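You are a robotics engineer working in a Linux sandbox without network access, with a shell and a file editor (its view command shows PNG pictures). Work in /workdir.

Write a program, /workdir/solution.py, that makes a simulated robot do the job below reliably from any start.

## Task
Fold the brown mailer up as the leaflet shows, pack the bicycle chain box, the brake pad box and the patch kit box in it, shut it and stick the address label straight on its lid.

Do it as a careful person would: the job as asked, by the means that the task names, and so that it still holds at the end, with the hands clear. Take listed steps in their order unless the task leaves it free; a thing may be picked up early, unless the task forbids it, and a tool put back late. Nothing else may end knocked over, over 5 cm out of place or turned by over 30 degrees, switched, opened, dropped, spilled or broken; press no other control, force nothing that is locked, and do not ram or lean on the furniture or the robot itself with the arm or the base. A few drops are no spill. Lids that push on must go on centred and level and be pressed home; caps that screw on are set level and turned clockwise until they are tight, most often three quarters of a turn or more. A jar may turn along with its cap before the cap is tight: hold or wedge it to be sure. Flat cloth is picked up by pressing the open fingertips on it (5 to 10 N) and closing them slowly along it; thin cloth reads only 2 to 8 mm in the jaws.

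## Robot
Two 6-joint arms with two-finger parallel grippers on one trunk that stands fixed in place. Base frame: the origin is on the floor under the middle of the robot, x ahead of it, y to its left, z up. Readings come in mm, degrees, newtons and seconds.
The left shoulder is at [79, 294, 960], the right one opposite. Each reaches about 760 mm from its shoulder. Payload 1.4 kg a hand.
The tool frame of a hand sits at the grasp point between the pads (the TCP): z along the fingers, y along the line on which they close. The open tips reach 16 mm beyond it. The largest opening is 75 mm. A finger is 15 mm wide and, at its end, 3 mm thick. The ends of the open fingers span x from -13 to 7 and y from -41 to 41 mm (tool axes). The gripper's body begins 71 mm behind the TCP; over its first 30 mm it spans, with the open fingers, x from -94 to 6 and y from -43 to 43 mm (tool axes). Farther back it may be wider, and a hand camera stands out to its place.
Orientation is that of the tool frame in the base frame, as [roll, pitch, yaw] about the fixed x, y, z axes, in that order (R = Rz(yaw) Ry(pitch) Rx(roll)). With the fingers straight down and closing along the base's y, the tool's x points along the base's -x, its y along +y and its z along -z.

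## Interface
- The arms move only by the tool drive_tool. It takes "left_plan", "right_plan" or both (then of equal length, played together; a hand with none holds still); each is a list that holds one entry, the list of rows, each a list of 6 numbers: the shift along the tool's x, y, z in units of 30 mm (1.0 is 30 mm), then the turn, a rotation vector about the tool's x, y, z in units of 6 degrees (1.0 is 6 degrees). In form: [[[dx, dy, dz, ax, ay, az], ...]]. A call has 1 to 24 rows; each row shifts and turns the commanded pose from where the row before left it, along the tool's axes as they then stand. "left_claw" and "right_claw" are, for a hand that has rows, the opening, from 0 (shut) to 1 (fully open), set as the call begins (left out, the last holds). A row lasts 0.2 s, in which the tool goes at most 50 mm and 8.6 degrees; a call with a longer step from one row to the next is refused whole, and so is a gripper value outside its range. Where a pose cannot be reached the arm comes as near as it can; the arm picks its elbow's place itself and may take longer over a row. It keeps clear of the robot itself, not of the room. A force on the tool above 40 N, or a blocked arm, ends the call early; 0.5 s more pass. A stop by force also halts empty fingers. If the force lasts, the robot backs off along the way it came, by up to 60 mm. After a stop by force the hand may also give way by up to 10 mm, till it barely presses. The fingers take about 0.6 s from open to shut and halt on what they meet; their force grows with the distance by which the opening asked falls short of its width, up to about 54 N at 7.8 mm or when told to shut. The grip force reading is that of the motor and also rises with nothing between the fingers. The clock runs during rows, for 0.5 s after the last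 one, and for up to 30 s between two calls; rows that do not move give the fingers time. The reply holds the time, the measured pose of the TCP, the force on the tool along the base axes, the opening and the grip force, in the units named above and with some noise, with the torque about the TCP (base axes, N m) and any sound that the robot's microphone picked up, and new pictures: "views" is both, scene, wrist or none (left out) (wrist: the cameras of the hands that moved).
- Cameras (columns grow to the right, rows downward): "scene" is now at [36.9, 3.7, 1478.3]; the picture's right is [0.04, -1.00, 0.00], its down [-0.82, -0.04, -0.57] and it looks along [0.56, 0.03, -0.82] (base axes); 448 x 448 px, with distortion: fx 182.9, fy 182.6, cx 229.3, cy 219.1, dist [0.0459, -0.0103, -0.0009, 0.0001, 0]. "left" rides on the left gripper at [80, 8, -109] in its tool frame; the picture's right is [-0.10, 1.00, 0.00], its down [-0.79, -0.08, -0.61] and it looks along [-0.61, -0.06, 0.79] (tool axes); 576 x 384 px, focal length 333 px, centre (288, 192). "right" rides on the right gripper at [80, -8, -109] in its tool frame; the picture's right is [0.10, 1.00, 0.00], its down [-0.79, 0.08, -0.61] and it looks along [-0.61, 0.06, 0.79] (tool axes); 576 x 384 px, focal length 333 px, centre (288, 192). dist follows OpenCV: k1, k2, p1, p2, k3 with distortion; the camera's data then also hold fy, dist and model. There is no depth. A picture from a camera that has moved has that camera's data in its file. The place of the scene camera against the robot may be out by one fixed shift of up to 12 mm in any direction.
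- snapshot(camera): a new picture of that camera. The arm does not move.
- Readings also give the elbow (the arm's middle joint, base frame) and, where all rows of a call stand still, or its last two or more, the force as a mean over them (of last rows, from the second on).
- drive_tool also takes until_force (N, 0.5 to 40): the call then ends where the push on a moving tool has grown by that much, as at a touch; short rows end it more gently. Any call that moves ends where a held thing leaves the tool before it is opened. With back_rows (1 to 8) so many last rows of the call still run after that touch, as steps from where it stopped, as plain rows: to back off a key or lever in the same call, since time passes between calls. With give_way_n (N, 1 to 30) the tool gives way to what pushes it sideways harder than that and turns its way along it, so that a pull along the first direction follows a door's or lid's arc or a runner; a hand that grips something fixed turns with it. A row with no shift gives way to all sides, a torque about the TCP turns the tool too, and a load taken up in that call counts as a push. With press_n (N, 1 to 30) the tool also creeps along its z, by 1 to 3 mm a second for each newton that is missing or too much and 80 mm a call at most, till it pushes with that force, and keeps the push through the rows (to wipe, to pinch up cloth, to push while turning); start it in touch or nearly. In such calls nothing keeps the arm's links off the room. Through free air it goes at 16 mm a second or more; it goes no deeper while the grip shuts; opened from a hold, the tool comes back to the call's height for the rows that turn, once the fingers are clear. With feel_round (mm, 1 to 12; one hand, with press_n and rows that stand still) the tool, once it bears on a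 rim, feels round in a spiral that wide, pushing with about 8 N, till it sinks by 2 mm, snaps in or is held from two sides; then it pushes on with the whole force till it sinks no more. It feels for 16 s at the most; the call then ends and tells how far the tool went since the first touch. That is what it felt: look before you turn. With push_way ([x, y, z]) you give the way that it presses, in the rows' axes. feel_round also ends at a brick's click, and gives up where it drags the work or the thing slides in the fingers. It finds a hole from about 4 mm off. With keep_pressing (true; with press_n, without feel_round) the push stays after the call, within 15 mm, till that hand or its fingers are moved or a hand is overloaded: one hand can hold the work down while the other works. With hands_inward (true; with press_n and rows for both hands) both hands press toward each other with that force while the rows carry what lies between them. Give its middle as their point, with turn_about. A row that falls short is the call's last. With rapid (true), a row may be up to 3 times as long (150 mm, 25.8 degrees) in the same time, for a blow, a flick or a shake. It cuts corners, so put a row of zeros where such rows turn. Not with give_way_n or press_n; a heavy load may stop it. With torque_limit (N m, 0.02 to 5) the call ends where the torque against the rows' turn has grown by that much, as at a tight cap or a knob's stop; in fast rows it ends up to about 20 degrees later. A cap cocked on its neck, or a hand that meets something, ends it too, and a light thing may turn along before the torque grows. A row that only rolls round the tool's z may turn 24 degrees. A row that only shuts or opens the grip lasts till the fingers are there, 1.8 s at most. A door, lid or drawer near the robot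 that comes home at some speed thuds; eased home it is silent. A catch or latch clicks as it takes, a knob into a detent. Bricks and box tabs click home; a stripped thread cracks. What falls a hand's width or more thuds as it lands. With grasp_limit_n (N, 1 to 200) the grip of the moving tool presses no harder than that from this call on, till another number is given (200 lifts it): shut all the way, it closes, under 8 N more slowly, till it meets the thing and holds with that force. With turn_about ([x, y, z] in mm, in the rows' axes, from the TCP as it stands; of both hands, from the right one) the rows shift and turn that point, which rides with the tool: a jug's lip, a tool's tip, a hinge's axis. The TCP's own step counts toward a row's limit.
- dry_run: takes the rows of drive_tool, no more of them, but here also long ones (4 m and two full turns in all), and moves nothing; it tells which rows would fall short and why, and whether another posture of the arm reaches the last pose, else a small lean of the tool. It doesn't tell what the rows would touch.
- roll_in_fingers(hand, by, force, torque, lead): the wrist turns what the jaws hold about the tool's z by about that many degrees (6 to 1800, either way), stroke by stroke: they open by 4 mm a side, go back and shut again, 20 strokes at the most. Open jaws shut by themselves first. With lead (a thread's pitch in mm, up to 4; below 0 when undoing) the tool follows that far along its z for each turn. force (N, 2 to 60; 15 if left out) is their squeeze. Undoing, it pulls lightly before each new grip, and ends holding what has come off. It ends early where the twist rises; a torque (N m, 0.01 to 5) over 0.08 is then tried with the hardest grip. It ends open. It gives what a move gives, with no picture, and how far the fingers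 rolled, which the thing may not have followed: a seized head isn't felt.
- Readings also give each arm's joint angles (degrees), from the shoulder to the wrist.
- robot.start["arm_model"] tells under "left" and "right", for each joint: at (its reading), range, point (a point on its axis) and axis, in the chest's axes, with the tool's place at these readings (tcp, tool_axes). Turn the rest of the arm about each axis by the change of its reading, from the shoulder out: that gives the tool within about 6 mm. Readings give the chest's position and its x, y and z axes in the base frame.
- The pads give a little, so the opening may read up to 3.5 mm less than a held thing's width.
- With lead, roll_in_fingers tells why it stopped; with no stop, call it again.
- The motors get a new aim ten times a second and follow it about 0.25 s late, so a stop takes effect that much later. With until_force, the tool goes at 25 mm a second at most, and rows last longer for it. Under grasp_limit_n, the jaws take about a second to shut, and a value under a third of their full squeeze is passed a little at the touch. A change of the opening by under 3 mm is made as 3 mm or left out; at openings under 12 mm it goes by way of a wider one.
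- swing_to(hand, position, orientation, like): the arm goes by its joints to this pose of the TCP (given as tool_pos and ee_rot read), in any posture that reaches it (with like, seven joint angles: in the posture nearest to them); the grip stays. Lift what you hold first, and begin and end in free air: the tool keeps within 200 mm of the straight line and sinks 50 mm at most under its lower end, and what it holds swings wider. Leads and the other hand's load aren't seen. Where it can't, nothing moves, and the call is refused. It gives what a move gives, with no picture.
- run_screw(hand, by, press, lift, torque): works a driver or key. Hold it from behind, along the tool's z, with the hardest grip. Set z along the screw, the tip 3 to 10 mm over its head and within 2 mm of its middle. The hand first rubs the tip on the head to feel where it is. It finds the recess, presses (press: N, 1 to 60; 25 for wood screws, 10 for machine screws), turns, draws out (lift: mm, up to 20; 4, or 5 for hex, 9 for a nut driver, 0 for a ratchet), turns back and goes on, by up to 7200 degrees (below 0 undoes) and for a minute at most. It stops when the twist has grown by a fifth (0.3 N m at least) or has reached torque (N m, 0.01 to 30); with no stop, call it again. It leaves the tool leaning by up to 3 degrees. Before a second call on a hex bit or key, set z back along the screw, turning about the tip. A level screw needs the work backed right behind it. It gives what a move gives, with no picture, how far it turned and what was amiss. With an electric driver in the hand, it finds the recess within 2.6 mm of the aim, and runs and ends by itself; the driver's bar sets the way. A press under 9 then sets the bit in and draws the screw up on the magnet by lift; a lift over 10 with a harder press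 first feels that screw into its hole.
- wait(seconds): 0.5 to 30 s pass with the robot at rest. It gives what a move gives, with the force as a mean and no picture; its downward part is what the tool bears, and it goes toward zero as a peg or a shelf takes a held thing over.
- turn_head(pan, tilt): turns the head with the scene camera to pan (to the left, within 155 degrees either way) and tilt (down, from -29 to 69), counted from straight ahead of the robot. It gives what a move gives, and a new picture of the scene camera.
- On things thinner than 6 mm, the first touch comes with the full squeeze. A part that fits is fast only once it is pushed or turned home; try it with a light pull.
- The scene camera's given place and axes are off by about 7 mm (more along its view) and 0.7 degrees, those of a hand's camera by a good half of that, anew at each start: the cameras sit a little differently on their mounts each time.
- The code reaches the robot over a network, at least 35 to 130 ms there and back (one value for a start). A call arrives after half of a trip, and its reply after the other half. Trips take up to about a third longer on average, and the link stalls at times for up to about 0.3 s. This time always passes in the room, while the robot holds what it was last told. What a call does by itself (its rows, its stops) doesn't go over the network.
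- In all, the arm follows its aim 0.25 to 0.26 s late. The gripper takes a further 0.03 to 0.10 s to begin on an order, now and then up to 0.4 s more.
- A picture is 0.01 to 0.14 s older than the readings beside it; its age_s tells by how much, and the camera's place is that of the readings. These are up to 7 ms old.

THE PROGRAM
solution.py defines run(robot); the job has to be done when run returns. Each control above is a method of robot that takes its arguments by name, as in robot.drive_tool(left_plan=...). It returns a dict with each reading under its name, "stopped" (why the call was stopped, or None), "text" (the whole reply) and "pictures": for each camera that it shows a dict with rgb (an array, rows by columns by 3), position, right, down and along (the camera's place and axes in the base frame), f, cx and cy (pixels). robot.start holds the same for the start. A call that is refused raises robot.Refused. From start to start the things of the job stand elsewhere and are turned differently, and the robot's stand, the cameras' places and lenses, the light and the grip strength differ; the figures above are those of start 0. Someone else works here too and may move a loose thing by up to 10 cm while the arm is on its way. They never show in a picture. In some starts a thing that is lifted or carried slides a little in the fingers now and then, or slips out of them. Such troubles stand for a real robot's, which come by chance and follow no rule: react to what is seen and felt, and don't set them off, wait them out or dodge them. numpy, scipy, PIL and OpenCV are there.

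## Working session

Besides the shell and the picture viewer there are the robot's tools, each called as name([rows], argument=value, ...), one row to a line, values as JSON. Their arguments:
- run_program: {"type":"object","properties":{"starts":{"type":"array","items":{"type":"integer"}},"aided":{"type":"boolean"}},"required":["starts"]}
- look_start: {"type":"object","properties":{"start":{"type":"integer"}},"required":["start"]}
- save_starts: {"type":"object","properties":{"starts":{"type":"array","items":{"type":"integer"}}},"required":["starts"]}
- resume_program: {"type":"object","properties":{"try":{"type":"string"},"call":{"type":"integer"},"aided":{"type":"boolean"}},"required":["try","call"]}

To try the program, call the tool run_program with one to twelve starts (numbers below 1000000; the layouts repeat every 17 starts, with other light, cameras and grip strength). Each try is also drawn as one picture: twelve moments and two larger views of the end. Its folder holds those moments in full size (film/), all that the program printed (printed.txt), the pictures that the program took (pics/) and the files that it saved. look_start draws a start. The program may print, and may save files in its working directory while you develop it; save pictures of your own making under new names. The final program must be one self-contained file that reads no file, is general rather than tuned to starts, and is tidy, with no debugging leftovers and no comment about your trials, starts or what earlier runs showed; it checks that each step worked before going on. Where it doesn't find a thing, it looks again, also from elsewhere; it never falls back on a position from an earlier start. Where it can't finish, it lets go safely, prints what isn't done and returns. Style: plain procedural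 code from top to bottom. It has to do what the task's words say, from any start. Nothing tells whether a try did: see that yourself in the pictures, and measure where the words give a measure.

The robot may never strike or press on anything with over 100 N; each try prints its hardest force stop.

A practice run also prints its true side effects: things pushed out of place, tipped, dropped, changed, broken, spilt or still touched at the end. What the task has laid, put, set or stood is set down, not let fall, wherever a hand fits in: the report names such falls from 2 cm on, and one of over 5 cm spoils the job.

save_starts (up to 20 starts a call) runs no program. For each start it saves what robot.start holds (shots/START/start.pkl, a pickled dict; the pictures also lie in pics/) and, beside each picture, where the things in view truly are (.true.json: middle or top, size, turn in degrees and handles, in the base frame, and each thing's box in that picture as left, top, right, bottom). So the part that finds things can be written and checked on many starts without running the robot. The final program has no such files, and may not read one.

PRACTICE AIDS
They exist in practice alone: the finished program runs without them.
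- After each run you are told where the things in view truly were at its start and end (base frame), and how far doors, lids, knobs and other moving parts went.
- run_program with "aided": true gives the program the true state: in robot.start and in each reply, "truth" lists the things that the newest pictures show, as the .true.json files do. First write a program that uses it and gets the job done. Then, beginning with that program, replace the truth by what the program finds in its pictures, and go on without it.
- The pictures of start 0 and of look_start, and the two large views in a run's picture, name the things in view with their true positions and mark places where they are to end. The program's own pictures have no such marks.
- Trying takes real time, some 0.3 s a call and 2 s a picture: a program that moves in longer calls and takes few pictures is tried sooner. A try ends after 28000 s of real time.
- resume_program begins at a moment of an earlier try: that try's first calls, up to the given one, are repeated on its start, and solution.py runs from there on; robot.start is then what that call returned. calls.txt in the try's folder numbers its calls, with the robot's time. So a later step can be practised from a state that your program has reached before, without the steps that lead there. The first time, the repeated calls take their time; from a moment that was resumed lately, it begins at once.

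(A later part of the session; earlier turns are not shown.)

```bash
cd /workdir; cat final/b_vision.py
```

```text
#: Pictures. A view is a picture with the camera's true pose ('R', 'eye') and the maps made from it
CAMERA_MOUNT = {hand: (np.array([80, 8*SIDE[hand], -110.]), Rotation.from_matrix([[-.0975*SIDE[hand], -.7869, -.6093], [.9952, -.0771*SIDE[hand], -.0596*SIDE[hand]], [0, -.6122, .7907]]).as_matrix()) for hand in HANDS}
def project(view, points):
    """Pixel coordinates of points in the room."""
    local = (points-view['eye'])@view['R']; xy = local[..., :2]/np.maximum(local[..., 2:], 5.)
    if 'dist' in view:
        k1, k2, p1, p2, k3 = view['dist']; x = xy[..., 0]; y = xy[..., 1]; r2 = np.minimum(x*x+y*y, 4); gain = 1+r2*(k1+r2*(k2+r2*k3))
        xy = np.stack([x*gain+2*p1*x*y+p2*(r2+2*x*x), y*gain+p1*(r2+2*y*y)+2*p2*x*y], -1)
    return xy*[view['f'], view.get('fy', view['f'])]+[view['cx']-.5, view['cy']-.5]
def nudged(view, change):
    """The view with its camera turned about its own axes and shifted."""
    return dict(view, R=view['R']@turn(change[:3]), eye=view['eye']+change[3:])
def sample(image, pixels, order=1): return map_coordinates(image, [pixels[..., 1], pixels[..., 0]], order=order, cval=0)
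def paint(image, pixels, value): cv2.fillPoly(image, [np.rint(np.clip(pixels, -4000, 4000)*16).astype(np.int32)], value, cv2.LINE_8, 4)
def hull(pixels): return cv2.convexHull(pixels.astype(np.float32))[:, 0]
def make_view(picture, R, eye, parts):
    """Adds the camera's pose, a mask of what the arms leave free, and maps of brownness and shade to a picture."""
    view = dict(picture, R=R, eye=eye); rgb = cv2.GaussianBlur(picture['rgb'].astype(np.float32), (0, 0), .6); total = rgb.sum(2)+30
    free = np.ones(total.shape, np.float32); corners = np.array([(x, y, 0) for x in (-1, 1) for y in (-1, 1)])@R.T
    for points, radius in parts:
        ahead = points[(points-eye)@R[:, 2] > 20+radius]
        if len(ahead): paint(free, hull(project(view, (ahead[:, None]+corners*(radius+2.5)).reshape(-1, 3))), 0)
    red, green, blue = rgb.transpose(2, 0, 1); red = np.maximum(red, (red > 245)*(1.55*green-.55*blue))
    brown = (red-blue-2*np.maximum(red-2*green+blue-.06*total, 0))/np.minimum(total, 450)
    grey = brown[(free > 0) & (total > 230) & (abs(brown) < .08)]; brown -= np.percentile(grey, 40) if len(grey) > 500 else 0
    card = np.clip((brown-.065)/.035, -1, 1); dark = (total < 150) & (cv2.dilate(card, np.ones((7, 7))) < 1)
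    view.update(colour=rgb/total[..., None], open=free, free=free*~dark, brown=brown, card=card*free*~dark, shade=np.log(total))
    return view
def edge_samples(spacing=7.):
    """Points along the panels' edges: the panel's number, the point, the edge's direction and its outward normal."""
    rows = []
    for number, outline in enumerate(OUTLINES):
        for a, b in zip(outline, np.roll(outline, -1, 0)):
            length = norm(b-a); along = unit(b-a)
            if length > 10: rows += [(number, *(a+s*along), *along, *cross(along, Z)) for s in np.linspace(3, length-3, max(2, int(length/spacing)))]
    rows = np.array(rows)
    return rows[:, 0].astype(int), rows[:, 1:4], rows[:, 4:7], rows[:, 7:]
def flat_map():
    """The number of the panel at each mm of the flat blank."""
    numbers = np.full((520, 520), -1, np.int32)
    for number, outline in enumerate(OUTLINES): paint(numbers, outline[:, :2]+260, number)
    return numbers
EDGE_PANEL, EDGE_POINT, EDGE_ALONG, EDGE_OUT = edge_samples()
FLAT_MAP = flat_map()
def cast(poses, eye, targets):
    """The first panel (or -1) on the ray to each target, and the share of the way at which it lies."""
    R, t = poses; origin = np.einsum('pij,pi->pj', R, eye-t)[:, None]; rays = (targets-eye)@R
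    share = -origin[..., 2]/(rays[..., 2]+1e-9); cell = np.clip(origin[..., :2]+share[..., None]*rays[..., :2]+260.5, 0, 519).astype(int)
    share = np.where((FLAT_MAP[cell[..., 1], cell[..., 0]] == np.arange(len(R))[:, None]) & (share > 0), share, np.inf)
    return np.where(np.isfinite(share.min(0)), share.argmin(0), -1), share.min(0)
def carried(poses, panels, points): return np.einsum('nij,nj->ni', poses[0][panels], points)+poses[1][panels]
def visible_edges(view, poses):
    """The edge samples that the camera sees: panel, flat point, pixel, normal in the picture, and whether the card ends there."""
    R = poses[0][EDGE_PANEL]; points = carried(poses, EDGE_PANEL, EDGE_POINT); rays = points-view['eye']; far = np.linalg.norm(rays, axis=1)
    outward = np.einsum('nij,nj->ni', R, EDGE_OUT); across = np.cross(np.einsum('nij,nj->ni', R, EDGE_ALONG), rays); sideways = np.linalg.norm(across, axis=1)
    across *= (np.sign((across*outward).sum(1))/(sideways+1e-9))[:, None]
    seen = (cast(poses, view['eye'], points-outward)[1] > 1-6/far) & (sideways > .3*far) & (rays@view['R'][:, 2] > 40)
    beyond, share = cast(poses, view['eye'], points+across*(2+2*far/view['f'])[:, None]); ends = beyond < 0
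    seen &= ends | (abs((poses[0][beyond, :, 2]*R[:, :, 2]).sum(1)) < .85) | (abs(share-1)*far > 15)
    flat = EDGE_POINT+np.outer(ends*np.sign((across*R[:, :, 2]).sum(1)), Z*CARD/2); points = carried(poses, EDGE_PANEL, flat)
    pixels = project(view, points); along = project(view, points+np.einsum('nij,nj->ni', R, EDGE_ALONG))-pixels; normals = along[:, ::-1]*[1, -1]
    normals *= (np.sign((normals*(project(view, points+across)-pixels)).sum(1))/(np.linalg.norm(normals, axis=1)+1e-9))[:, None]
    seen &= (sample(view['free'], pixels+3*normals, 0) > 0) & (sample(view['free'], pixels-3*normals, 0) > 0)
    return EDGE_PANEL[seen], flat[seen], pixels[seen], normals[seen], ends[seen]
def edge_strength(view, pixels, normals, ends, span):
    """How strong an edge is at each offset along the normals: the card's end by colour, a fold by shade."""
    offsets = np.arange(-span-3, span+3.1, .5); line = pixels[:, None]+normals[:, None]*offsets[:, None]
    brown = np.clip(sample(view['brown'], line), -.02, .26); shade = sample(view['shade'], line); free = sample(view['free'], line, 0)
    steps = abs(shade[:, 3:]-shade[:, :-3]); folds = (steps[:, 2:-7]+steps[:, 4:-5]+steps[:, 5:-4]+steps[:, 7:-2])/4
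    strength = np.where(ends[:, None], (brown[:, 3:-9]-brown[:, 9:-3])/.12, folds/.14)
    return offsets[6:-6], strength*free[:, 2:-10]*free[:, 10:-2]
def silhouette(view, poses):
    image = np.zeros(view['card'].shape, np.uint8)
    for R, t, outline in zip(*poses, OUTLINES): paint(image, project(view, outline@R.T+t), 1)
    return image
def likeness(views, place, angles, folds=True):
    """How well the mailer in this state explains the views, in square centimetres of card."""
    poses = panel_poses(place, angles); total = 0.
    for view in views:
        total += cv2.sumElems(view['card']*silhouette(view, poses))[0]*(norm(poses[1][0]-view['eye'])/view['f']/10)**2
        if folds and 'dist' not in view:
            _, _, pixels, normals, ends = visible_edges(view, poses); strength = edge_strength(view, pixels, normals, ends, 1.5)[1].max(1, initial=0)
            total += .6*(np.minimum(strength, 1)-.45).sum()
    return total
def search_place(views, place, angles, steps):
    """Climbs to the place at which the mailer's silhouette fits best."""
    place = np.array(place, float); best = likeness(views, place, angles, False)
    for step in steps:
        for _ in range(6):
            trials = [place+sign*step*way for way in (X, Y, .4*Z) for sign in (-1, 1)]; scores = [likeness(views, trial, angles, False) for trial in trials]
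            if max(scores) <= best: break
            best = max(scores); place = trials[np.argmax(scores)]
    return place
def search_angles(views, place, angles, expected, names, offsets):
    """Tries each named fold at the offsets from its angle and keeps the best, leaning to what is expected."""
    angles = dict(angles)
    for name in names:
        low, high = (0, 50) if name == 'floor' else (-30, 125); trials = [angles[name]]+[a for a in angles[name]+offsets if low <= a <= high]
        scores = [likeness(views, place, {**angles, name: a})-min(2.5, ((a-expected[name])/15)**2) for a in trials]
        angles[name] = trials[np.argmax(scores)]
    return angles
def fit_mailer(views, start, mean, covariance, spans):
    """Refines a state on the edges in the views. It holds the place, the fold angles and a change of each camera's pose.

    Returns the state, its covariance, the share of the visible outline that was found, and that outline's number of samples."""
    x = np.array(start, float); prior = np.linalg.inv(covariance)
    def misses(x):
        poses = panel_poses(x[:3], dict(zip(NAMES, x[3:20])))
        return np.concatenate([((project(nudged(view, change), carried(poses, panels, flat))-targets)*normals).sum(1) for view, change, (panels, flat, targets, normals) in zip(views, x[20:].reshape(-1, 6), matches)])
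    for span in spans:
        poses = panel_poses(x[:3], dict(zip(NAMES, x[3:20]))); matches = []; weights = []; outline = []
        for view, change in zip(views, x[20:].reshape(-1, 6)):
            panels, flat, pixels, normals, ends = visible_edges(nudged(view, change), poses); wide = 'dist' in view
            offsets, strength = edge_strength(view, pixels, normals, ends, max(2, span//2) if wide else span)
            best = (strength*(1-.4*(offsets/span)**2)).argmax(1); peak = strength[np.arange(len(best)), best]
            near = np.maximum(strength-.6*peak[:, None], 0)*(abs(offsets-offsets[best, None]) <= 1.5); offset = near@offsets/(near.sum(1)+1e-9)
            found = (peak > (.3 if wide else .45)) & (ends | (not wide))
            matches.append((panels[found], flat[found], (pixels+normals*offset[:, None])[found], normals[found]))
            weights.append(np.where(ends, .5, .15)[found]); outline.append((found & (abs(offset) < 2))[ends])
        miss = misses(x); slopes = np.stack([(misses(x+.01*e)-miss)/.01 for e in np.eye(len(x))], 1); step = 0*x
        for _ in range(6):
            weight = np.concatenate(weights)/(1+((miss+slopes@step)/(span/4))**2)
            covariance = np.linalg.inv(slopes.T@(slopes*weight[:, None])+prior); step = -covariance@(slopes.T@(weight*miss)+prior@(x-mean))
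        x = x+step
    outline = np.concatenate(outline)
    return x, covariance, outline.sum()/(len(outline)+5), len(outline)
def tip_corners(width): return np.array([[7.3, s*(width/2+2.2), 10.] for s in (-1, 1)])
def find_tips(picture, hand, width):
    """The pixels of the two fingertips' outer corners in a hand's own picture, or None."""
    grey = picture['rgb'].astype(np.float32).mean(2); eye, R = CAMERA_MOUNT[hand]; corners = []
    for side, (u, v) in zip((-1, 1), project(dict(picture, R=R, eye=eye), tip_corners(width)).astype(int)):
        window = cv2.resize(grey[v-30:v+50, u-45:u+45], None, fx=4, fy=4); light = np.median(window[:40]); dark = np.percentile(window[240:], 10)
        blobs = cv2.connectedComponents(cv2.morphologyEx((window < (light+dark)/2).astype(np.uint8), cv2.MORPH_OPEN, np.ones((9, 9))))[1]
        number = np.bincount(blobs[-1][blobs[-1] > 0], minlength=2).argmax(); finger = blobs == number; top = (finger.sum(1) >= 10).argmax()
        row = np.nonzero(finger[min(top+12, 319)])[0]
        if light < dark+60 or number == 0 or not 20 <= top <= 250 or not 18 < len(row) < 62: return None
        column = row[0] if side < 0 else row[-1]+1
        corners.append([u-45.5+column/4, v-30.5+(top+12)/4])
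    return np.array(corners)
def grid(xs, ys, z): return np.stack([*np.meshgrid(xs, ys, indexing='ij'), np.full((len(xs), len(ys)), z)], -1)
def table_edges(view):
    """x of the table's front edge and y of its right and left edges, from the scene view. Beyond all three it is darker."""
    xs = np.arange(150, 460, 2.); shade = sample(view['shade'], project(view, grid(xs, np.arange(-200, 260, 10.), TABLE)))
    front = xs[4:-4][np.median(shade[8:]-shade[:-8], 1).argmax()]
    ys = np.arange(-640, 700, 4.); pixels = project(view, grid(front+np.arange(20, 690, 10.), ys, TABLE)); shade = sample(view['shade'], pixels)
    free = sample(view['open'], pixels, 0); free = free[:, 5:]*free[:, :-5]; steps = ((shade[:, 5:]-shade[:, :-5]).clip(-1, 1)*free).sum(0)/(free.sum(0)+5); rising, falling = steps[:-238], -steps[238:]
    right = ys[(np.minimum(rising, falling)+.2*(rising+falling)).argmax()]+10
    return np.array([front, right, right+950])
def tint(view, channel):
    """How much one colour stands out from the other two, from 0 to 1."""
    colour = view['colour']; others = np.delete(colour, channel, 2)
    return np.clip((colour[..., channel]-others.max(2)-(channel == 0)*(others[..., 0]-others[..., 1]).clip(0)*1.5-.03)/.1, 0, 1)*(view['shade'] > 4.4)
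def rectangle(size, count=10):
    """Points on the sides of a rectangle about the origin, and their outward normals."""
    along = np.linspace(-.45, .45, count)[:, None]; sides = ((X, Y), (-X, Y), (Y, X), (-Y, X))
    return np.vstack([(out/2+along*way)*[size[0], size[1], 0] for out, way in sides]), np.repeat([out for out, way in sides], count, 0)
def fit_block(view, guess, size, base, contrast, known=False):
    """Searches round a guess, closely if it is known well, for a block that stands at the height base.

    Returns its place and the share of its outline found."""
    points, normals = rectangle(size); place = np.array([*guess[:2], guess[2]*known]); pixel = norm([*guess[:2], base]-view['eye'])/view['f']
    for step, turns, gap in ((6, np.arange(0, 180, 10), 6), (2, np.arange(-12, 13, 3), 3), (.7, np.arange(-4, 5), 1.5))[known:]:
        shifts = np.arange(-4, 5)*step; gap = max(gap, 1.3*pixel); trials = place+np.stack(np.meshgrid(shifts, shifts, turns), -1).reshape(-1, 3)
        R = Rotation.from_euler('z', trials[:, 2:], degrees=True).as_matrix().transpose(0, 2, 1); rim = points@R+(trials*[1, 1, 0])[:, None]; out = normals@R
        rim[..., 2] = base+size[2]*(((view['eye']-rim)*out).sum(2) < 0); inner = project(view, rim-gap*out); outer = project(view, rim+gap*out)
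        seen = sample(view['open'], inner, 0)*sample(view['open'], outer, 0); scores = (contrast(inner, outer)*seen).sum(1)/(.6*seen.sum(1)+.4*len(points)); best = trials[scores.argmax()]
        weights = np.exp((scores-scores.max())/.02)*(abs(trials-best) <= [2*step, 2*step, 10]).all(1); place = weights@trials/weights.sum()
    return place, scores.max()
def peaks_of(values, points, width):
    """The three points round which a square of this many samples holds the most."""
    values = cv2.blur(values.astype(np.float32), (width, width)); peaks = []
    while len(peaks) < 3 and values.max() > .03:
        distance = np.linalg.norm(points-points.reshape(-1, 3)[values.argmax()], axis=2)
        peaks.append(points[(values > .8*values.max()) & (distance < 50)].mean(0)); values[distance < 90] = 0
    return peaks
def best_of(fits): return max(fits, key=lambda fit: fit[1], default=(None, 0))
def box_contrast(view, channel):
    """A function that tells how far a box's colour or its white stripe ends between pairs of pixels."""
    colour = tint(view, channel)*view['open']
    def contrast(inner, outer):
        white = (sample(view['shade'], inner)-sample(view['shade'], outer))/.15
        return np.maximum(sample(colour, inner), white.clip(0, .9)*(sample(view['brown'], inner) < .05))-sample(colour, outer)
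    return contrast
def spot_box(view, channel, size, points):
    """A coloured box on the table among the points: its place and the share of its outline found."""
    peaks = peaks_of(sample(tint(view, channel)*view['open'], project(view, points)), points, 14)
    return best_of(fit_block(view, peak, size, TABLE, box_contrast(view, channel)) for peak in peaks)
def spot_label(view, size, points):
    """The white label on its dark dispenser among the points: its place and the share of its outline found."""
    pixels = project(view, points); shade = sample(view['shade'], pixels); free = sample(view['open'], pixels, 0)
    if free.sum() < 100: return None, 0
    level = np.percentile(shade[free > 0], 70); dark = cv2.blur((shade < level-.45)*free, (40, 40))
    white = (shade > level-.05)*free*(sample(view['brown'], pixels) < .06)*np.minimum(dark*3, 1)
    def contrast(inner, outer): return ((sample(view['shade'], inner)-sample(view['shade'], outer))/.5).clip(-1, 1)
    near = cv2.blur(white.astype(np.float32), (14, 14))*(1-cv2.blur((shade > level-.2)*1., (34, 34)))
    return best_of(fit_block(view, peak, size, points[0, 0, 2], contrast) for peak in peaks_of(near, points, 3))
```

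```bash
cd /workdir; cat final/d_looking.py final/j_main.py
```

```text
#: Looking. One Kalman filter holds the errors of both hands and of the scene camera, and the mailer's place
PARTS = {'left': slice(0, 15), 'right': slice(15, 30), 'scene': slice(30, 36)}
PLACE = slice(36, 39)
HAND_DOUBT = [.6, .8, .8, 2.5, 2.5, 2.5, .4, .4, .4, 5, 5, 6, 5, 4, 3]
WALL_STATES = [(outer, top, inner) for outer in (0, 15, 30, 45, 60, 75) for top, inner in ((0, 0), (25, 5), (54, 6), (60, 35), (65, 70))]+[(90, 83, 97)]
def begin(robot):
    S.update(robot=robot, read=robot.start, clicks=0, things={}, packed=[], locked=set(), astray=set(), labelled=False, held={}, carried={}, place=None, table=np.array([250., -450, 500]), angles=dict.fromkeys(NAMES, 0.))
    S['error'] = {name: np.zeros(part.stop-part.start) for name, part in PARTS.items()}
    S['doubt'] = np.diag(np.square(HAND_DOUBT*2+[.7, .7, .7, 8, 8, 10]+[50, 50, 20.]))
    S['command'] = {hand: read_pose(hand) for hand in HANDS}
    S['load'] = {hand: np.zeros((0, 3)) for hand in HANDS}
def camera_pose(shot, error):
    """The true axes and place of the camera that took a shot, given its errors."""
    if shot['camera'] == 'scene': return np.array([shot['right'], shot['down'], shot['along']]).T@turn(error[:3]), shot['position']+error[3:]
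    p, R = truly(shot['camera'], shot['arms'][shot['camera']][0], error); eye, axes = CAMERA_MOUNT[shot['camera']]
    return R@axes@turn(error[6:9]), p+R@(eye+error[9:12])
def shoot(camera):
    picture = S['robot'].snapshot(camera=camera)['pictures'][camera]
    return dict(picture, camera=camera, arms={hand: (read_pose(hand), width_of(hand)) for hand in HANDS})
def view_of(shot):
    parts = [part for hand, (pose, width) in shot['arms'].items() for part in arm_parts(hand, truly(hand, pose), width)]
    return make_view(shot, *camera_pose(shot, S['error'][shot['camera']]), parts)
def observe(views, place, angles, place_doubt, angle_doubt, spans=(9, 6, 4, 3), least=.6):
    """Fits the mailer, starting from place and angles, and takes a good fit into the filter. Returns the share found and the samples."""
    doubt = S['doubt'].copy(); jump = place-S['place']; jump[2] = wrap(jump[2])
    doubt[PLACE, PLACE] += np.diag(np.square(place_doubt)+(norm(jump[:2]) > 8)*jump**2)
    slopes = np.zeros((20+6*len(views), 39)); slopes[:3, PLACE] = np.eye(3); noise = [1e-3]*3+[max(angle_doubt[name], .01) for name in NAMES]
    for i, view in enumerate(views):
        error = S['error'][view['camera']]; noise += [.02]*3+[.1]*3 if view['camera'] == 'scene' else [.3]*3+[.8]*3
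        for j, e in enumerate(np.eye(len(error))):
            R, eye = camera_pose(view, error+.05*e); slopes[20+6*i:26+6*i, PARTS[view['camera']].start+j] = np.r_[turn_of(view['R'].T@R), eye-view['eye']]/.05
    prior = slopes@doubt@slopes.T+np.diag(np.square(noise)); rest = np.r_[[angles[name] for name in NAMES], np.zeros(6*len(views))]; mean = np.r_[place-jump, rest]
    x, covariance, share, count = fit_mailer(views, np.r_[place, rest], mean, prior, spans)
    if share >= least:
        gain = doubt@slopes.T@np.linalg.inv(prior); change = gain@(x-mean); S['doubt'] = doubt+gain@(covariance-prior)@gain.T
        S['place'] = np.array([x[0], x[1], wrap(x[2]+90)-90]); S['angles'] = dict(zip(NAMES, x[3:20]))
        for name, part in PARTS.items(): S['error'][name] = S['error'][name]+change[part]
    return share, count
def loose_creases():
    """The creases that no locked side wall holds fast."""
    fast = [hand+' '+part for hand in S['locked'] for part in ('outer', 'top', 'inner', 'front ear', 'back ear')]
    return [name for name in NAMES if name not in fast]
def doubts(fold, tilt=0.): return {**dict.fromkeys(NAMES, 0.), **dict.fromkeys(loose_creases(), fold), 'floor': tilt}
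def scene_view(): return view_of(shoot('scene'))
def find_mailer():
    """Searches the whole table for the mailer with the scene camera, the hands out of the way."""
    for aside in (0, 1, 2):
        for hand in HANDS:
            if aside: travel(hand, moved(PARK[hand], np.array([-20*aside, 25*aside*SIDE[hand], 50*aside])))
            else: park(hand)
        view = scene_view(); S['table'] = table_edges(view); front, right, left = S['table']
        trials = [(x, y, yaw) for x in np.arange(front+60, front+330, 45) for y in np.arange(right+200, left-150, 45) for yaw in range(-260, 90, 20)]
        scores = np.array([likeness([view], trial, S['angles']) for trial in trials])
        places = [search_place([view], trials[i], S['angles'], (16, 8, 4, 2)) for i in np.argsort(-scores)[:8]]
        S['place'] = max(places, key=lambda place: likeness([view], place, S['angles']))
        share = observe([view], S['place'], S['angles'], (40, 40, 20), doubts(.5), least=.35)[0]; LOG('found', S['place'], S['table'], share)
        if share >= .35: return
    require(False, 'the mailer was not found')
def viewpoint(hand, target, yaw, pitch, roll, distance):
    """A pose whose camera sees the target beside the fingers. The hand leans and turns more where it needs the room."""
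    options = []; blocks = fixed_blocks(); other = other_arm(hand)
    for aside in (0, 15, 30, 45):
        for more in (0, 5, 10, 15, 20, 25, 30, -5, -10, -15, -20):
            R = rot_z(-SIDE[hand]*(yaw+aside))@rot_y(-pitch-more)@rot_x(SIDE[hand]*roll)@DOWN
            p = target-R@(unit([-.42, 0, .9])*distance+CAMERA_MOUNT[hand][0]); pose = (np.array([p[0], p[1], max(p[2], target[2]+60)]), R); arm = beads(hand, pose, 75)
            options.append((min(reach(hand, pose), distance_to(blocks, *arm)/5, gap_between(arm, other)/4), pose))
            if options[-1][0] >= 6: return pose
    return max(options, key=lambda option: option[0])[1]
def fit_camera_mount(hand, shots):
    """Finds where a camera sits on its hand from where it sees the fingertips."""
    tips = [(shot, find_tips(shot, hand, shot['arms'][hand][1])) for shot in shots]; tips = [(shot, found) for shot, found in tips if found is not None]; eye, R = CAMERA_MOUNT[hand]
    def misses(x):
        seen = [project(dict(shot, R=R@turn(x[:3]), eye=eye+x[3:]), tip_corners(shot['arms'][hand][1]))-found for shot, found in tips]
        return np.r_[np.ravel(seen)/.8, x/HAND_DOUBT[6:12]]
    fit = least_squares(misses, np.zeros(6), loss='soft_l1'); part = slice(PARTS[hand].start+6, PARTS[hand].start+12)
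    S['error'][hand][6:12] = fit.x; S['doubt'][part, part] = np.linalg.inv(fit.jac.T@fit.jac); LOG('mount', hand, [int(shot['arms'][hand][1]) for shot, found in tips], fit.x, abs(fit.fun).max())
def calibrate():
    """Learns each arm's errors from pictures of the flat blank in varied postures."""
    shots = []
    for hand in HANDS:
        for yaw, pitch, roll, distance, claw in ((0, 5, 0, 350, 75), (75, 5, 0, 330, 0), (10, 15, -30, 330, 75), (45, 25, 15, 320, 0), (0, 35, 0, 260, 75), (0, 20, -42, 250, 0), (90, 35, 10, 270, 40)):
            travel(hand, viewpoint(hand, spot(hand, (0, 15, 0)), yaw, pitch, roll, distance)); grip(hand, claw, 3); shots.append(shoot(hand))
        park(hand); fit_camera_mount(hand, [shot for shot in shots if shot['camera'] == hand])
    doubt = S['doubt'].copy(); first = S['place']; shots.append(shoot('scene'))
    for _ in range(2):
        S['doubt'] = doubt.copy(); S['place'] = first; good = []
        for shot in shots:
            view = view_of(shot)
            for steps in ((), (8, 4, 2), (32, 16, 8, 4, 2)):
                place = search_place([view], S['place'], S['angles'], steps)
                if observe([view], place, dict.fromkeys(NAMES, 0.), (.1, .1, .05), doubts(.3), (20, 14, 9, 6, 4, 3), .72)[0] >= .72:
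                    good.append(shot['camera'])
                    break
    S['table'] = table_edges(view_of(shots[-1])); LOG('table', S['table']); LOG('errors', len(good), *S['error'].values(), S['place'])
    require(min(good.count(hand) for hand in HANDS) >= 3, 'the cameras could not be calibrated on the blank')
def read_mailer(views, changed):
    """Searches place and fold angles in the views, starting from what was seen last and from the changes that are expected."""
    expected = {**S['angles'], **changed}; starts = []
    names = [name for name in loose_creases() if (name in changed or not S['held']) and (name != 'floor' or expected['floor'] > 1)]
    for angles in (expected, S['angles']):
        place = search_place(views, S['place'], angles, (2,) if S['held'] else (32, 16, 8, 4, 2)); starts.append((likeness(views, place, angles), place, angles))
    _, place, angles = max(starts, key=lambda start: start[0])
    for hand in HANDS:
        if hand+' outer' in names:
            trials = [angles]+[{**angles, hand+' outer': outer, hand+' top': top, hand+' inner': inner} for outer, top, inner in WALL_STATES]
            angles = max(trials, key=lambda trial: likeness(views, place, trial)+3*(trial is angles))
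    for offsets in (np.arange(-120, 121, 12), np.array([-8, -4, 4, 8])):
        angles = search_angles(views, place, angles, expected, names, offsets); place = search_place(views, place, angles, (1,) if S['held'] else (4, 2, 1))
    return observe(views, place, angles, (10, 10, 5), {**doubts(6., 6.*('floor' in names)), 'lid': 3})[0]
def overlook(hand, yaw):
    """A view of the whole mailer or, while the other hand holds it, of this hand's half."""
    if OTHER[hand] in S['held']: return viewpoint(hand, spot(hand, (100, -5, 20)), yaw, 24, 0, 300)
    return viewpoint(hand, spot(hand, (0, 15, 40)), yaw, 12, 0, 340)
def look(expected=None, hands=HANDS):
    """Measures the mailer with the cameras of these hands; expected names the fold angles that should have changed."""
    for attempt in range(3):
        before = S['angles']; S['angles'] = {**before, **(expected or {})}; shots = []
        for hand in hands:
            for yaw in (50,) if len(hands) == 2 else (75, 10):
                travel(hand, overlook(hand, yaw-15*attempt), 0); shots.append(shoot(hand))
            park(hand)
        S['angles'] = before; aimed = S['place']; share = read_mailer([view_of(shot) for shot in shots], expected or {}); LOG('look', share)
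        if share >= .6 and norm((S['place']-aimed)[:2]) < 60: return
        if share >= .6: expected = None
        elif len(hands) == 2: find_mailer()
    require(False, 'the mailer could not be measured')
def sight(hand, shift=1.):
    """Checks from close by that the mailer lies within about shift of where it was seen, and refines where the hand is against it."""
    view = view_of(shoot(hand)); poses = panel_poses(S['place'], S['angles']); inside = view['card'][silhouette(view, poses) > 0]
    share, count = observe([view], S['place'], S['angles'], (shift, shift, shift/2), doubts(2., 2.*(S['angles']['floor'] > 1)), (int(10+2*shift), 9, 6, 4, 3), .65); LOG('sight', hand, share, count)
    require(share > .3 or count < 40 or (inside < 0).mean() < .15, 'the mailer is not where it was seen')
def table_grid(z, round_place=None):
    front, right, left = S['table']
    if round_place is None: return grid(np.arange(front-10, front+470, 4.), np.arange(right, left-10, 4.), z)
    return grid(*[round_place[i]+np.arange(-150, 151, 4.) for i in (0, 1)], z)
def spot_thing(name, view, round_place=None):
    if name == 'label': return spot_label(view, LABEL_SIZE, table_grid(LABEL_HEIGHT, round_place))
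    return spot_box(view, *BOXES[name], table_grid(TABLE+15, round_place))
def nearer_hand(place): return 'left' if place[1] > 40 else 'right'
def keep_thing(name, place): S['things'][name] = np.array([place[0], place[1], wrap(place[2]+90, 180)-90])
def find_things(names):
    """Finds the boxes or the label roughly, from more and more places until all are seen well."""
    park(*HANDS); best = dict.fromkeys(names, .33); sweeps = [(hand, (x, y*SIDE[hand], TABLE)) for x, y in ((400, 360), (540, 300), (340, 200), (560, 100), (520, 440)) for hand in HANDS]
    for hand, target in [('scene', None), ('left', None), ('right', None)]+sweeps:
        unsure = [name for name in names if best[name] < (.7 if name == 'label' else .58)]
        if not unsure: return
        if target: travel(hand, viewpoint(hand, np.array(target), 0, 5, 0, 380), 0)
        view = view_of(shoot(hand))
        for name in unsure:
            place, share = spot_thing(name, view)
            if share > best[name]: best[name] = share; keep_thing(name, place)
        if target: park(hand)
        LOG('things', hand, list(best.values()))
    require(min(best.values()) > .33, 'not found: '+', '.join(name for name in names if best[name] <= .33))
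def look_at(hand, name):
    """Measures a box or the label from close by."""
    for attempt, (yaw, distance) in enumerate(((0, 290), (25, 330), (0, 310), (-25, 330), (10, 350))):
        if attempt == 2: find_things([name])
        place = S['things'][name]; height = LABEL_HEIGHT if name == 'label' else TABLE+15; heading = -SIDE[hand]*atan(place[1]-300*SIDE[hand], place[0]-60)
        travel(hand, viewpoint(hand, np.array([*place[:2], height]), heading+yaw, 15 if name == 'label' else 0, 0, distance), 0)
        seen, share = spot_thing(name, view_of(shoot(hand)), place); LOG('look at', name, seen, share)
        if share > .4: keep_thing(name, seen)
        if share > (.75 if name == 'label' else .6) and norm((seen-place)[:2]) < 45: return S['things'][name]
    require(False, 'the '+name+' could not be measured')
#: The job
def choose_stages():
    """Chooses the places at which the mailer is worked on, within both arms' reach and clear of what stands round it."""
    blocks = fixed_blocks()[1:]; place = S['place']
    def lying(place): return min(18, distance_to(blocks, [*place[:2], TABLE]+EDGE_POINT@rot_z(place[2]).T))
    def working(place):
        S['place'] = place; poses = [(hand, pose) for hand in HANDS for pose in (forking(hand, 215, 14, 47, 40), put(hand, (105, 25, 24), leaning(hand, -8, 44, 28)))]
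        return min(16, *[distance_to(blocks, *beads(hand, pose, 40)) for hand, pose in poses])
    flat = max(np.array([(372, y, -90.) for y in (42, 50, 58)]), key=lying); work = max(np.array([(410, y, -91.) for y in (76, 86, 66, 96, 56, 46, 36)]), key=working)
    S['stages'] = {'flat': flat, 'stood': np.array([385, 50, -67.]), 'over': np.array([412, 70, -68.]), 'work': work}; S['place'] = place; LOG('stages', flat, work)
    S['open mailer'] = [block(work, (186, 108, 58)), block(work, (250, 10, 200), offset=52)]
def next_step():
    """The first thing that is still to do, as its description, a function and its arguments; None when all is done."""
    angles = S['angles']; unlocked = [hand for hand in HANDS[::-1] if hand not in S['locked']]
    for name in in_the_way() if unlocked else []: return 'moving the '+name+' aside', clear_away, name
    if len(unlocked) == 2 and all(len(open_ears(hand)) == 2 for hand in HANDS):
        if blank(): return 'raising the front and back walls', raise_walls
        if angles['back'] < 68: return 'folding the back wall', fold_back
        if angles['front'] < 70: return 'folding the front wall', fold_front
    for hand in unlocked:
        if open_ears(hand): return 'folding the '+hand+' ears', fold_ears, hand
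    for hand in unlocked: return 'folding the '+hand+' side wall', fold_side, hand
    for name in BOXES:
        if name not in S['packed']: return 'packing the '+name, pack, name
    if angles['lid'] < 80:
        for hand in HANDS[::-1]:
            if angles[hand+' wing'] < 80: return 'folding the '+hand+' wing', fold_wing, hand
        if angles['tuck'] < 35: return 'bending the tuck flap', bend_tuck
        return 'shutting the lid', shut_lid
    if not S['labelled']: return 'sticking the label on', stick_label
def let_go():
    """Frees both hands from whatever they touch, the one that holds the mailer down last, and moves them out of the way."""
    for hand in sorted(HANDS, key=lambda hand: hand in S['held']):
        if norm(pose_of(hand)[0]-PARK[hand][0]) > 30 and tip_of(hand)[2] < TABLE+200:
            if hand in S['carried'] and holds(hand, S['carried'][hand]): put_away(hand)
            open_hand(hand, min(75, width_of(hand)+14*(width_of(hand) > 1))); away = backed(aim_of(hand), 50)
            if reach(hand, away) > 0: go(hand, away, step=12)
        S['load'][hand] = np.zeros((0, 3)); S['carried'].pop(hand, None)
    S['held'].clear(); park(*HANDS)
def recover():
    """Lets go and measures the mailer anew."""
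    for attempts_left in (2, 1, 0):
        try:
            let_go(); look()
            return
        except Exception as trouble:
            LOG('TROUBLE', 'recovering', trouble); require(attempts_left, str(trouble))
def prepare(robot):
    begin(robot); park(*HANDS); S['read'] = robot.turn_head(pan=0, tilt=58)
    find_mailer(); calibrate(); find_things([*BOXES, 'label']); look_at('right', 'label'); park('right'); choose_stages()
def work(last=None):
    tries = {}
    while step := next_step():
        what, action, *arguments = step; tries[what] = tries.get(what, 0)+1; LOG('STEP', what)
        if last and what.startswith(last): return
        require(tries[what] <= D.get('tries', 6)+3*what.startswith(('moving', 'packing')), what+' did not succeed')
        try: action(*arguments)
        except Exception as trouble:
            print('Trouble while '+what+':', trouble); LOG('TROUBLE', trouble); recover()
def run(robot):
    prepare(robot); work()
```

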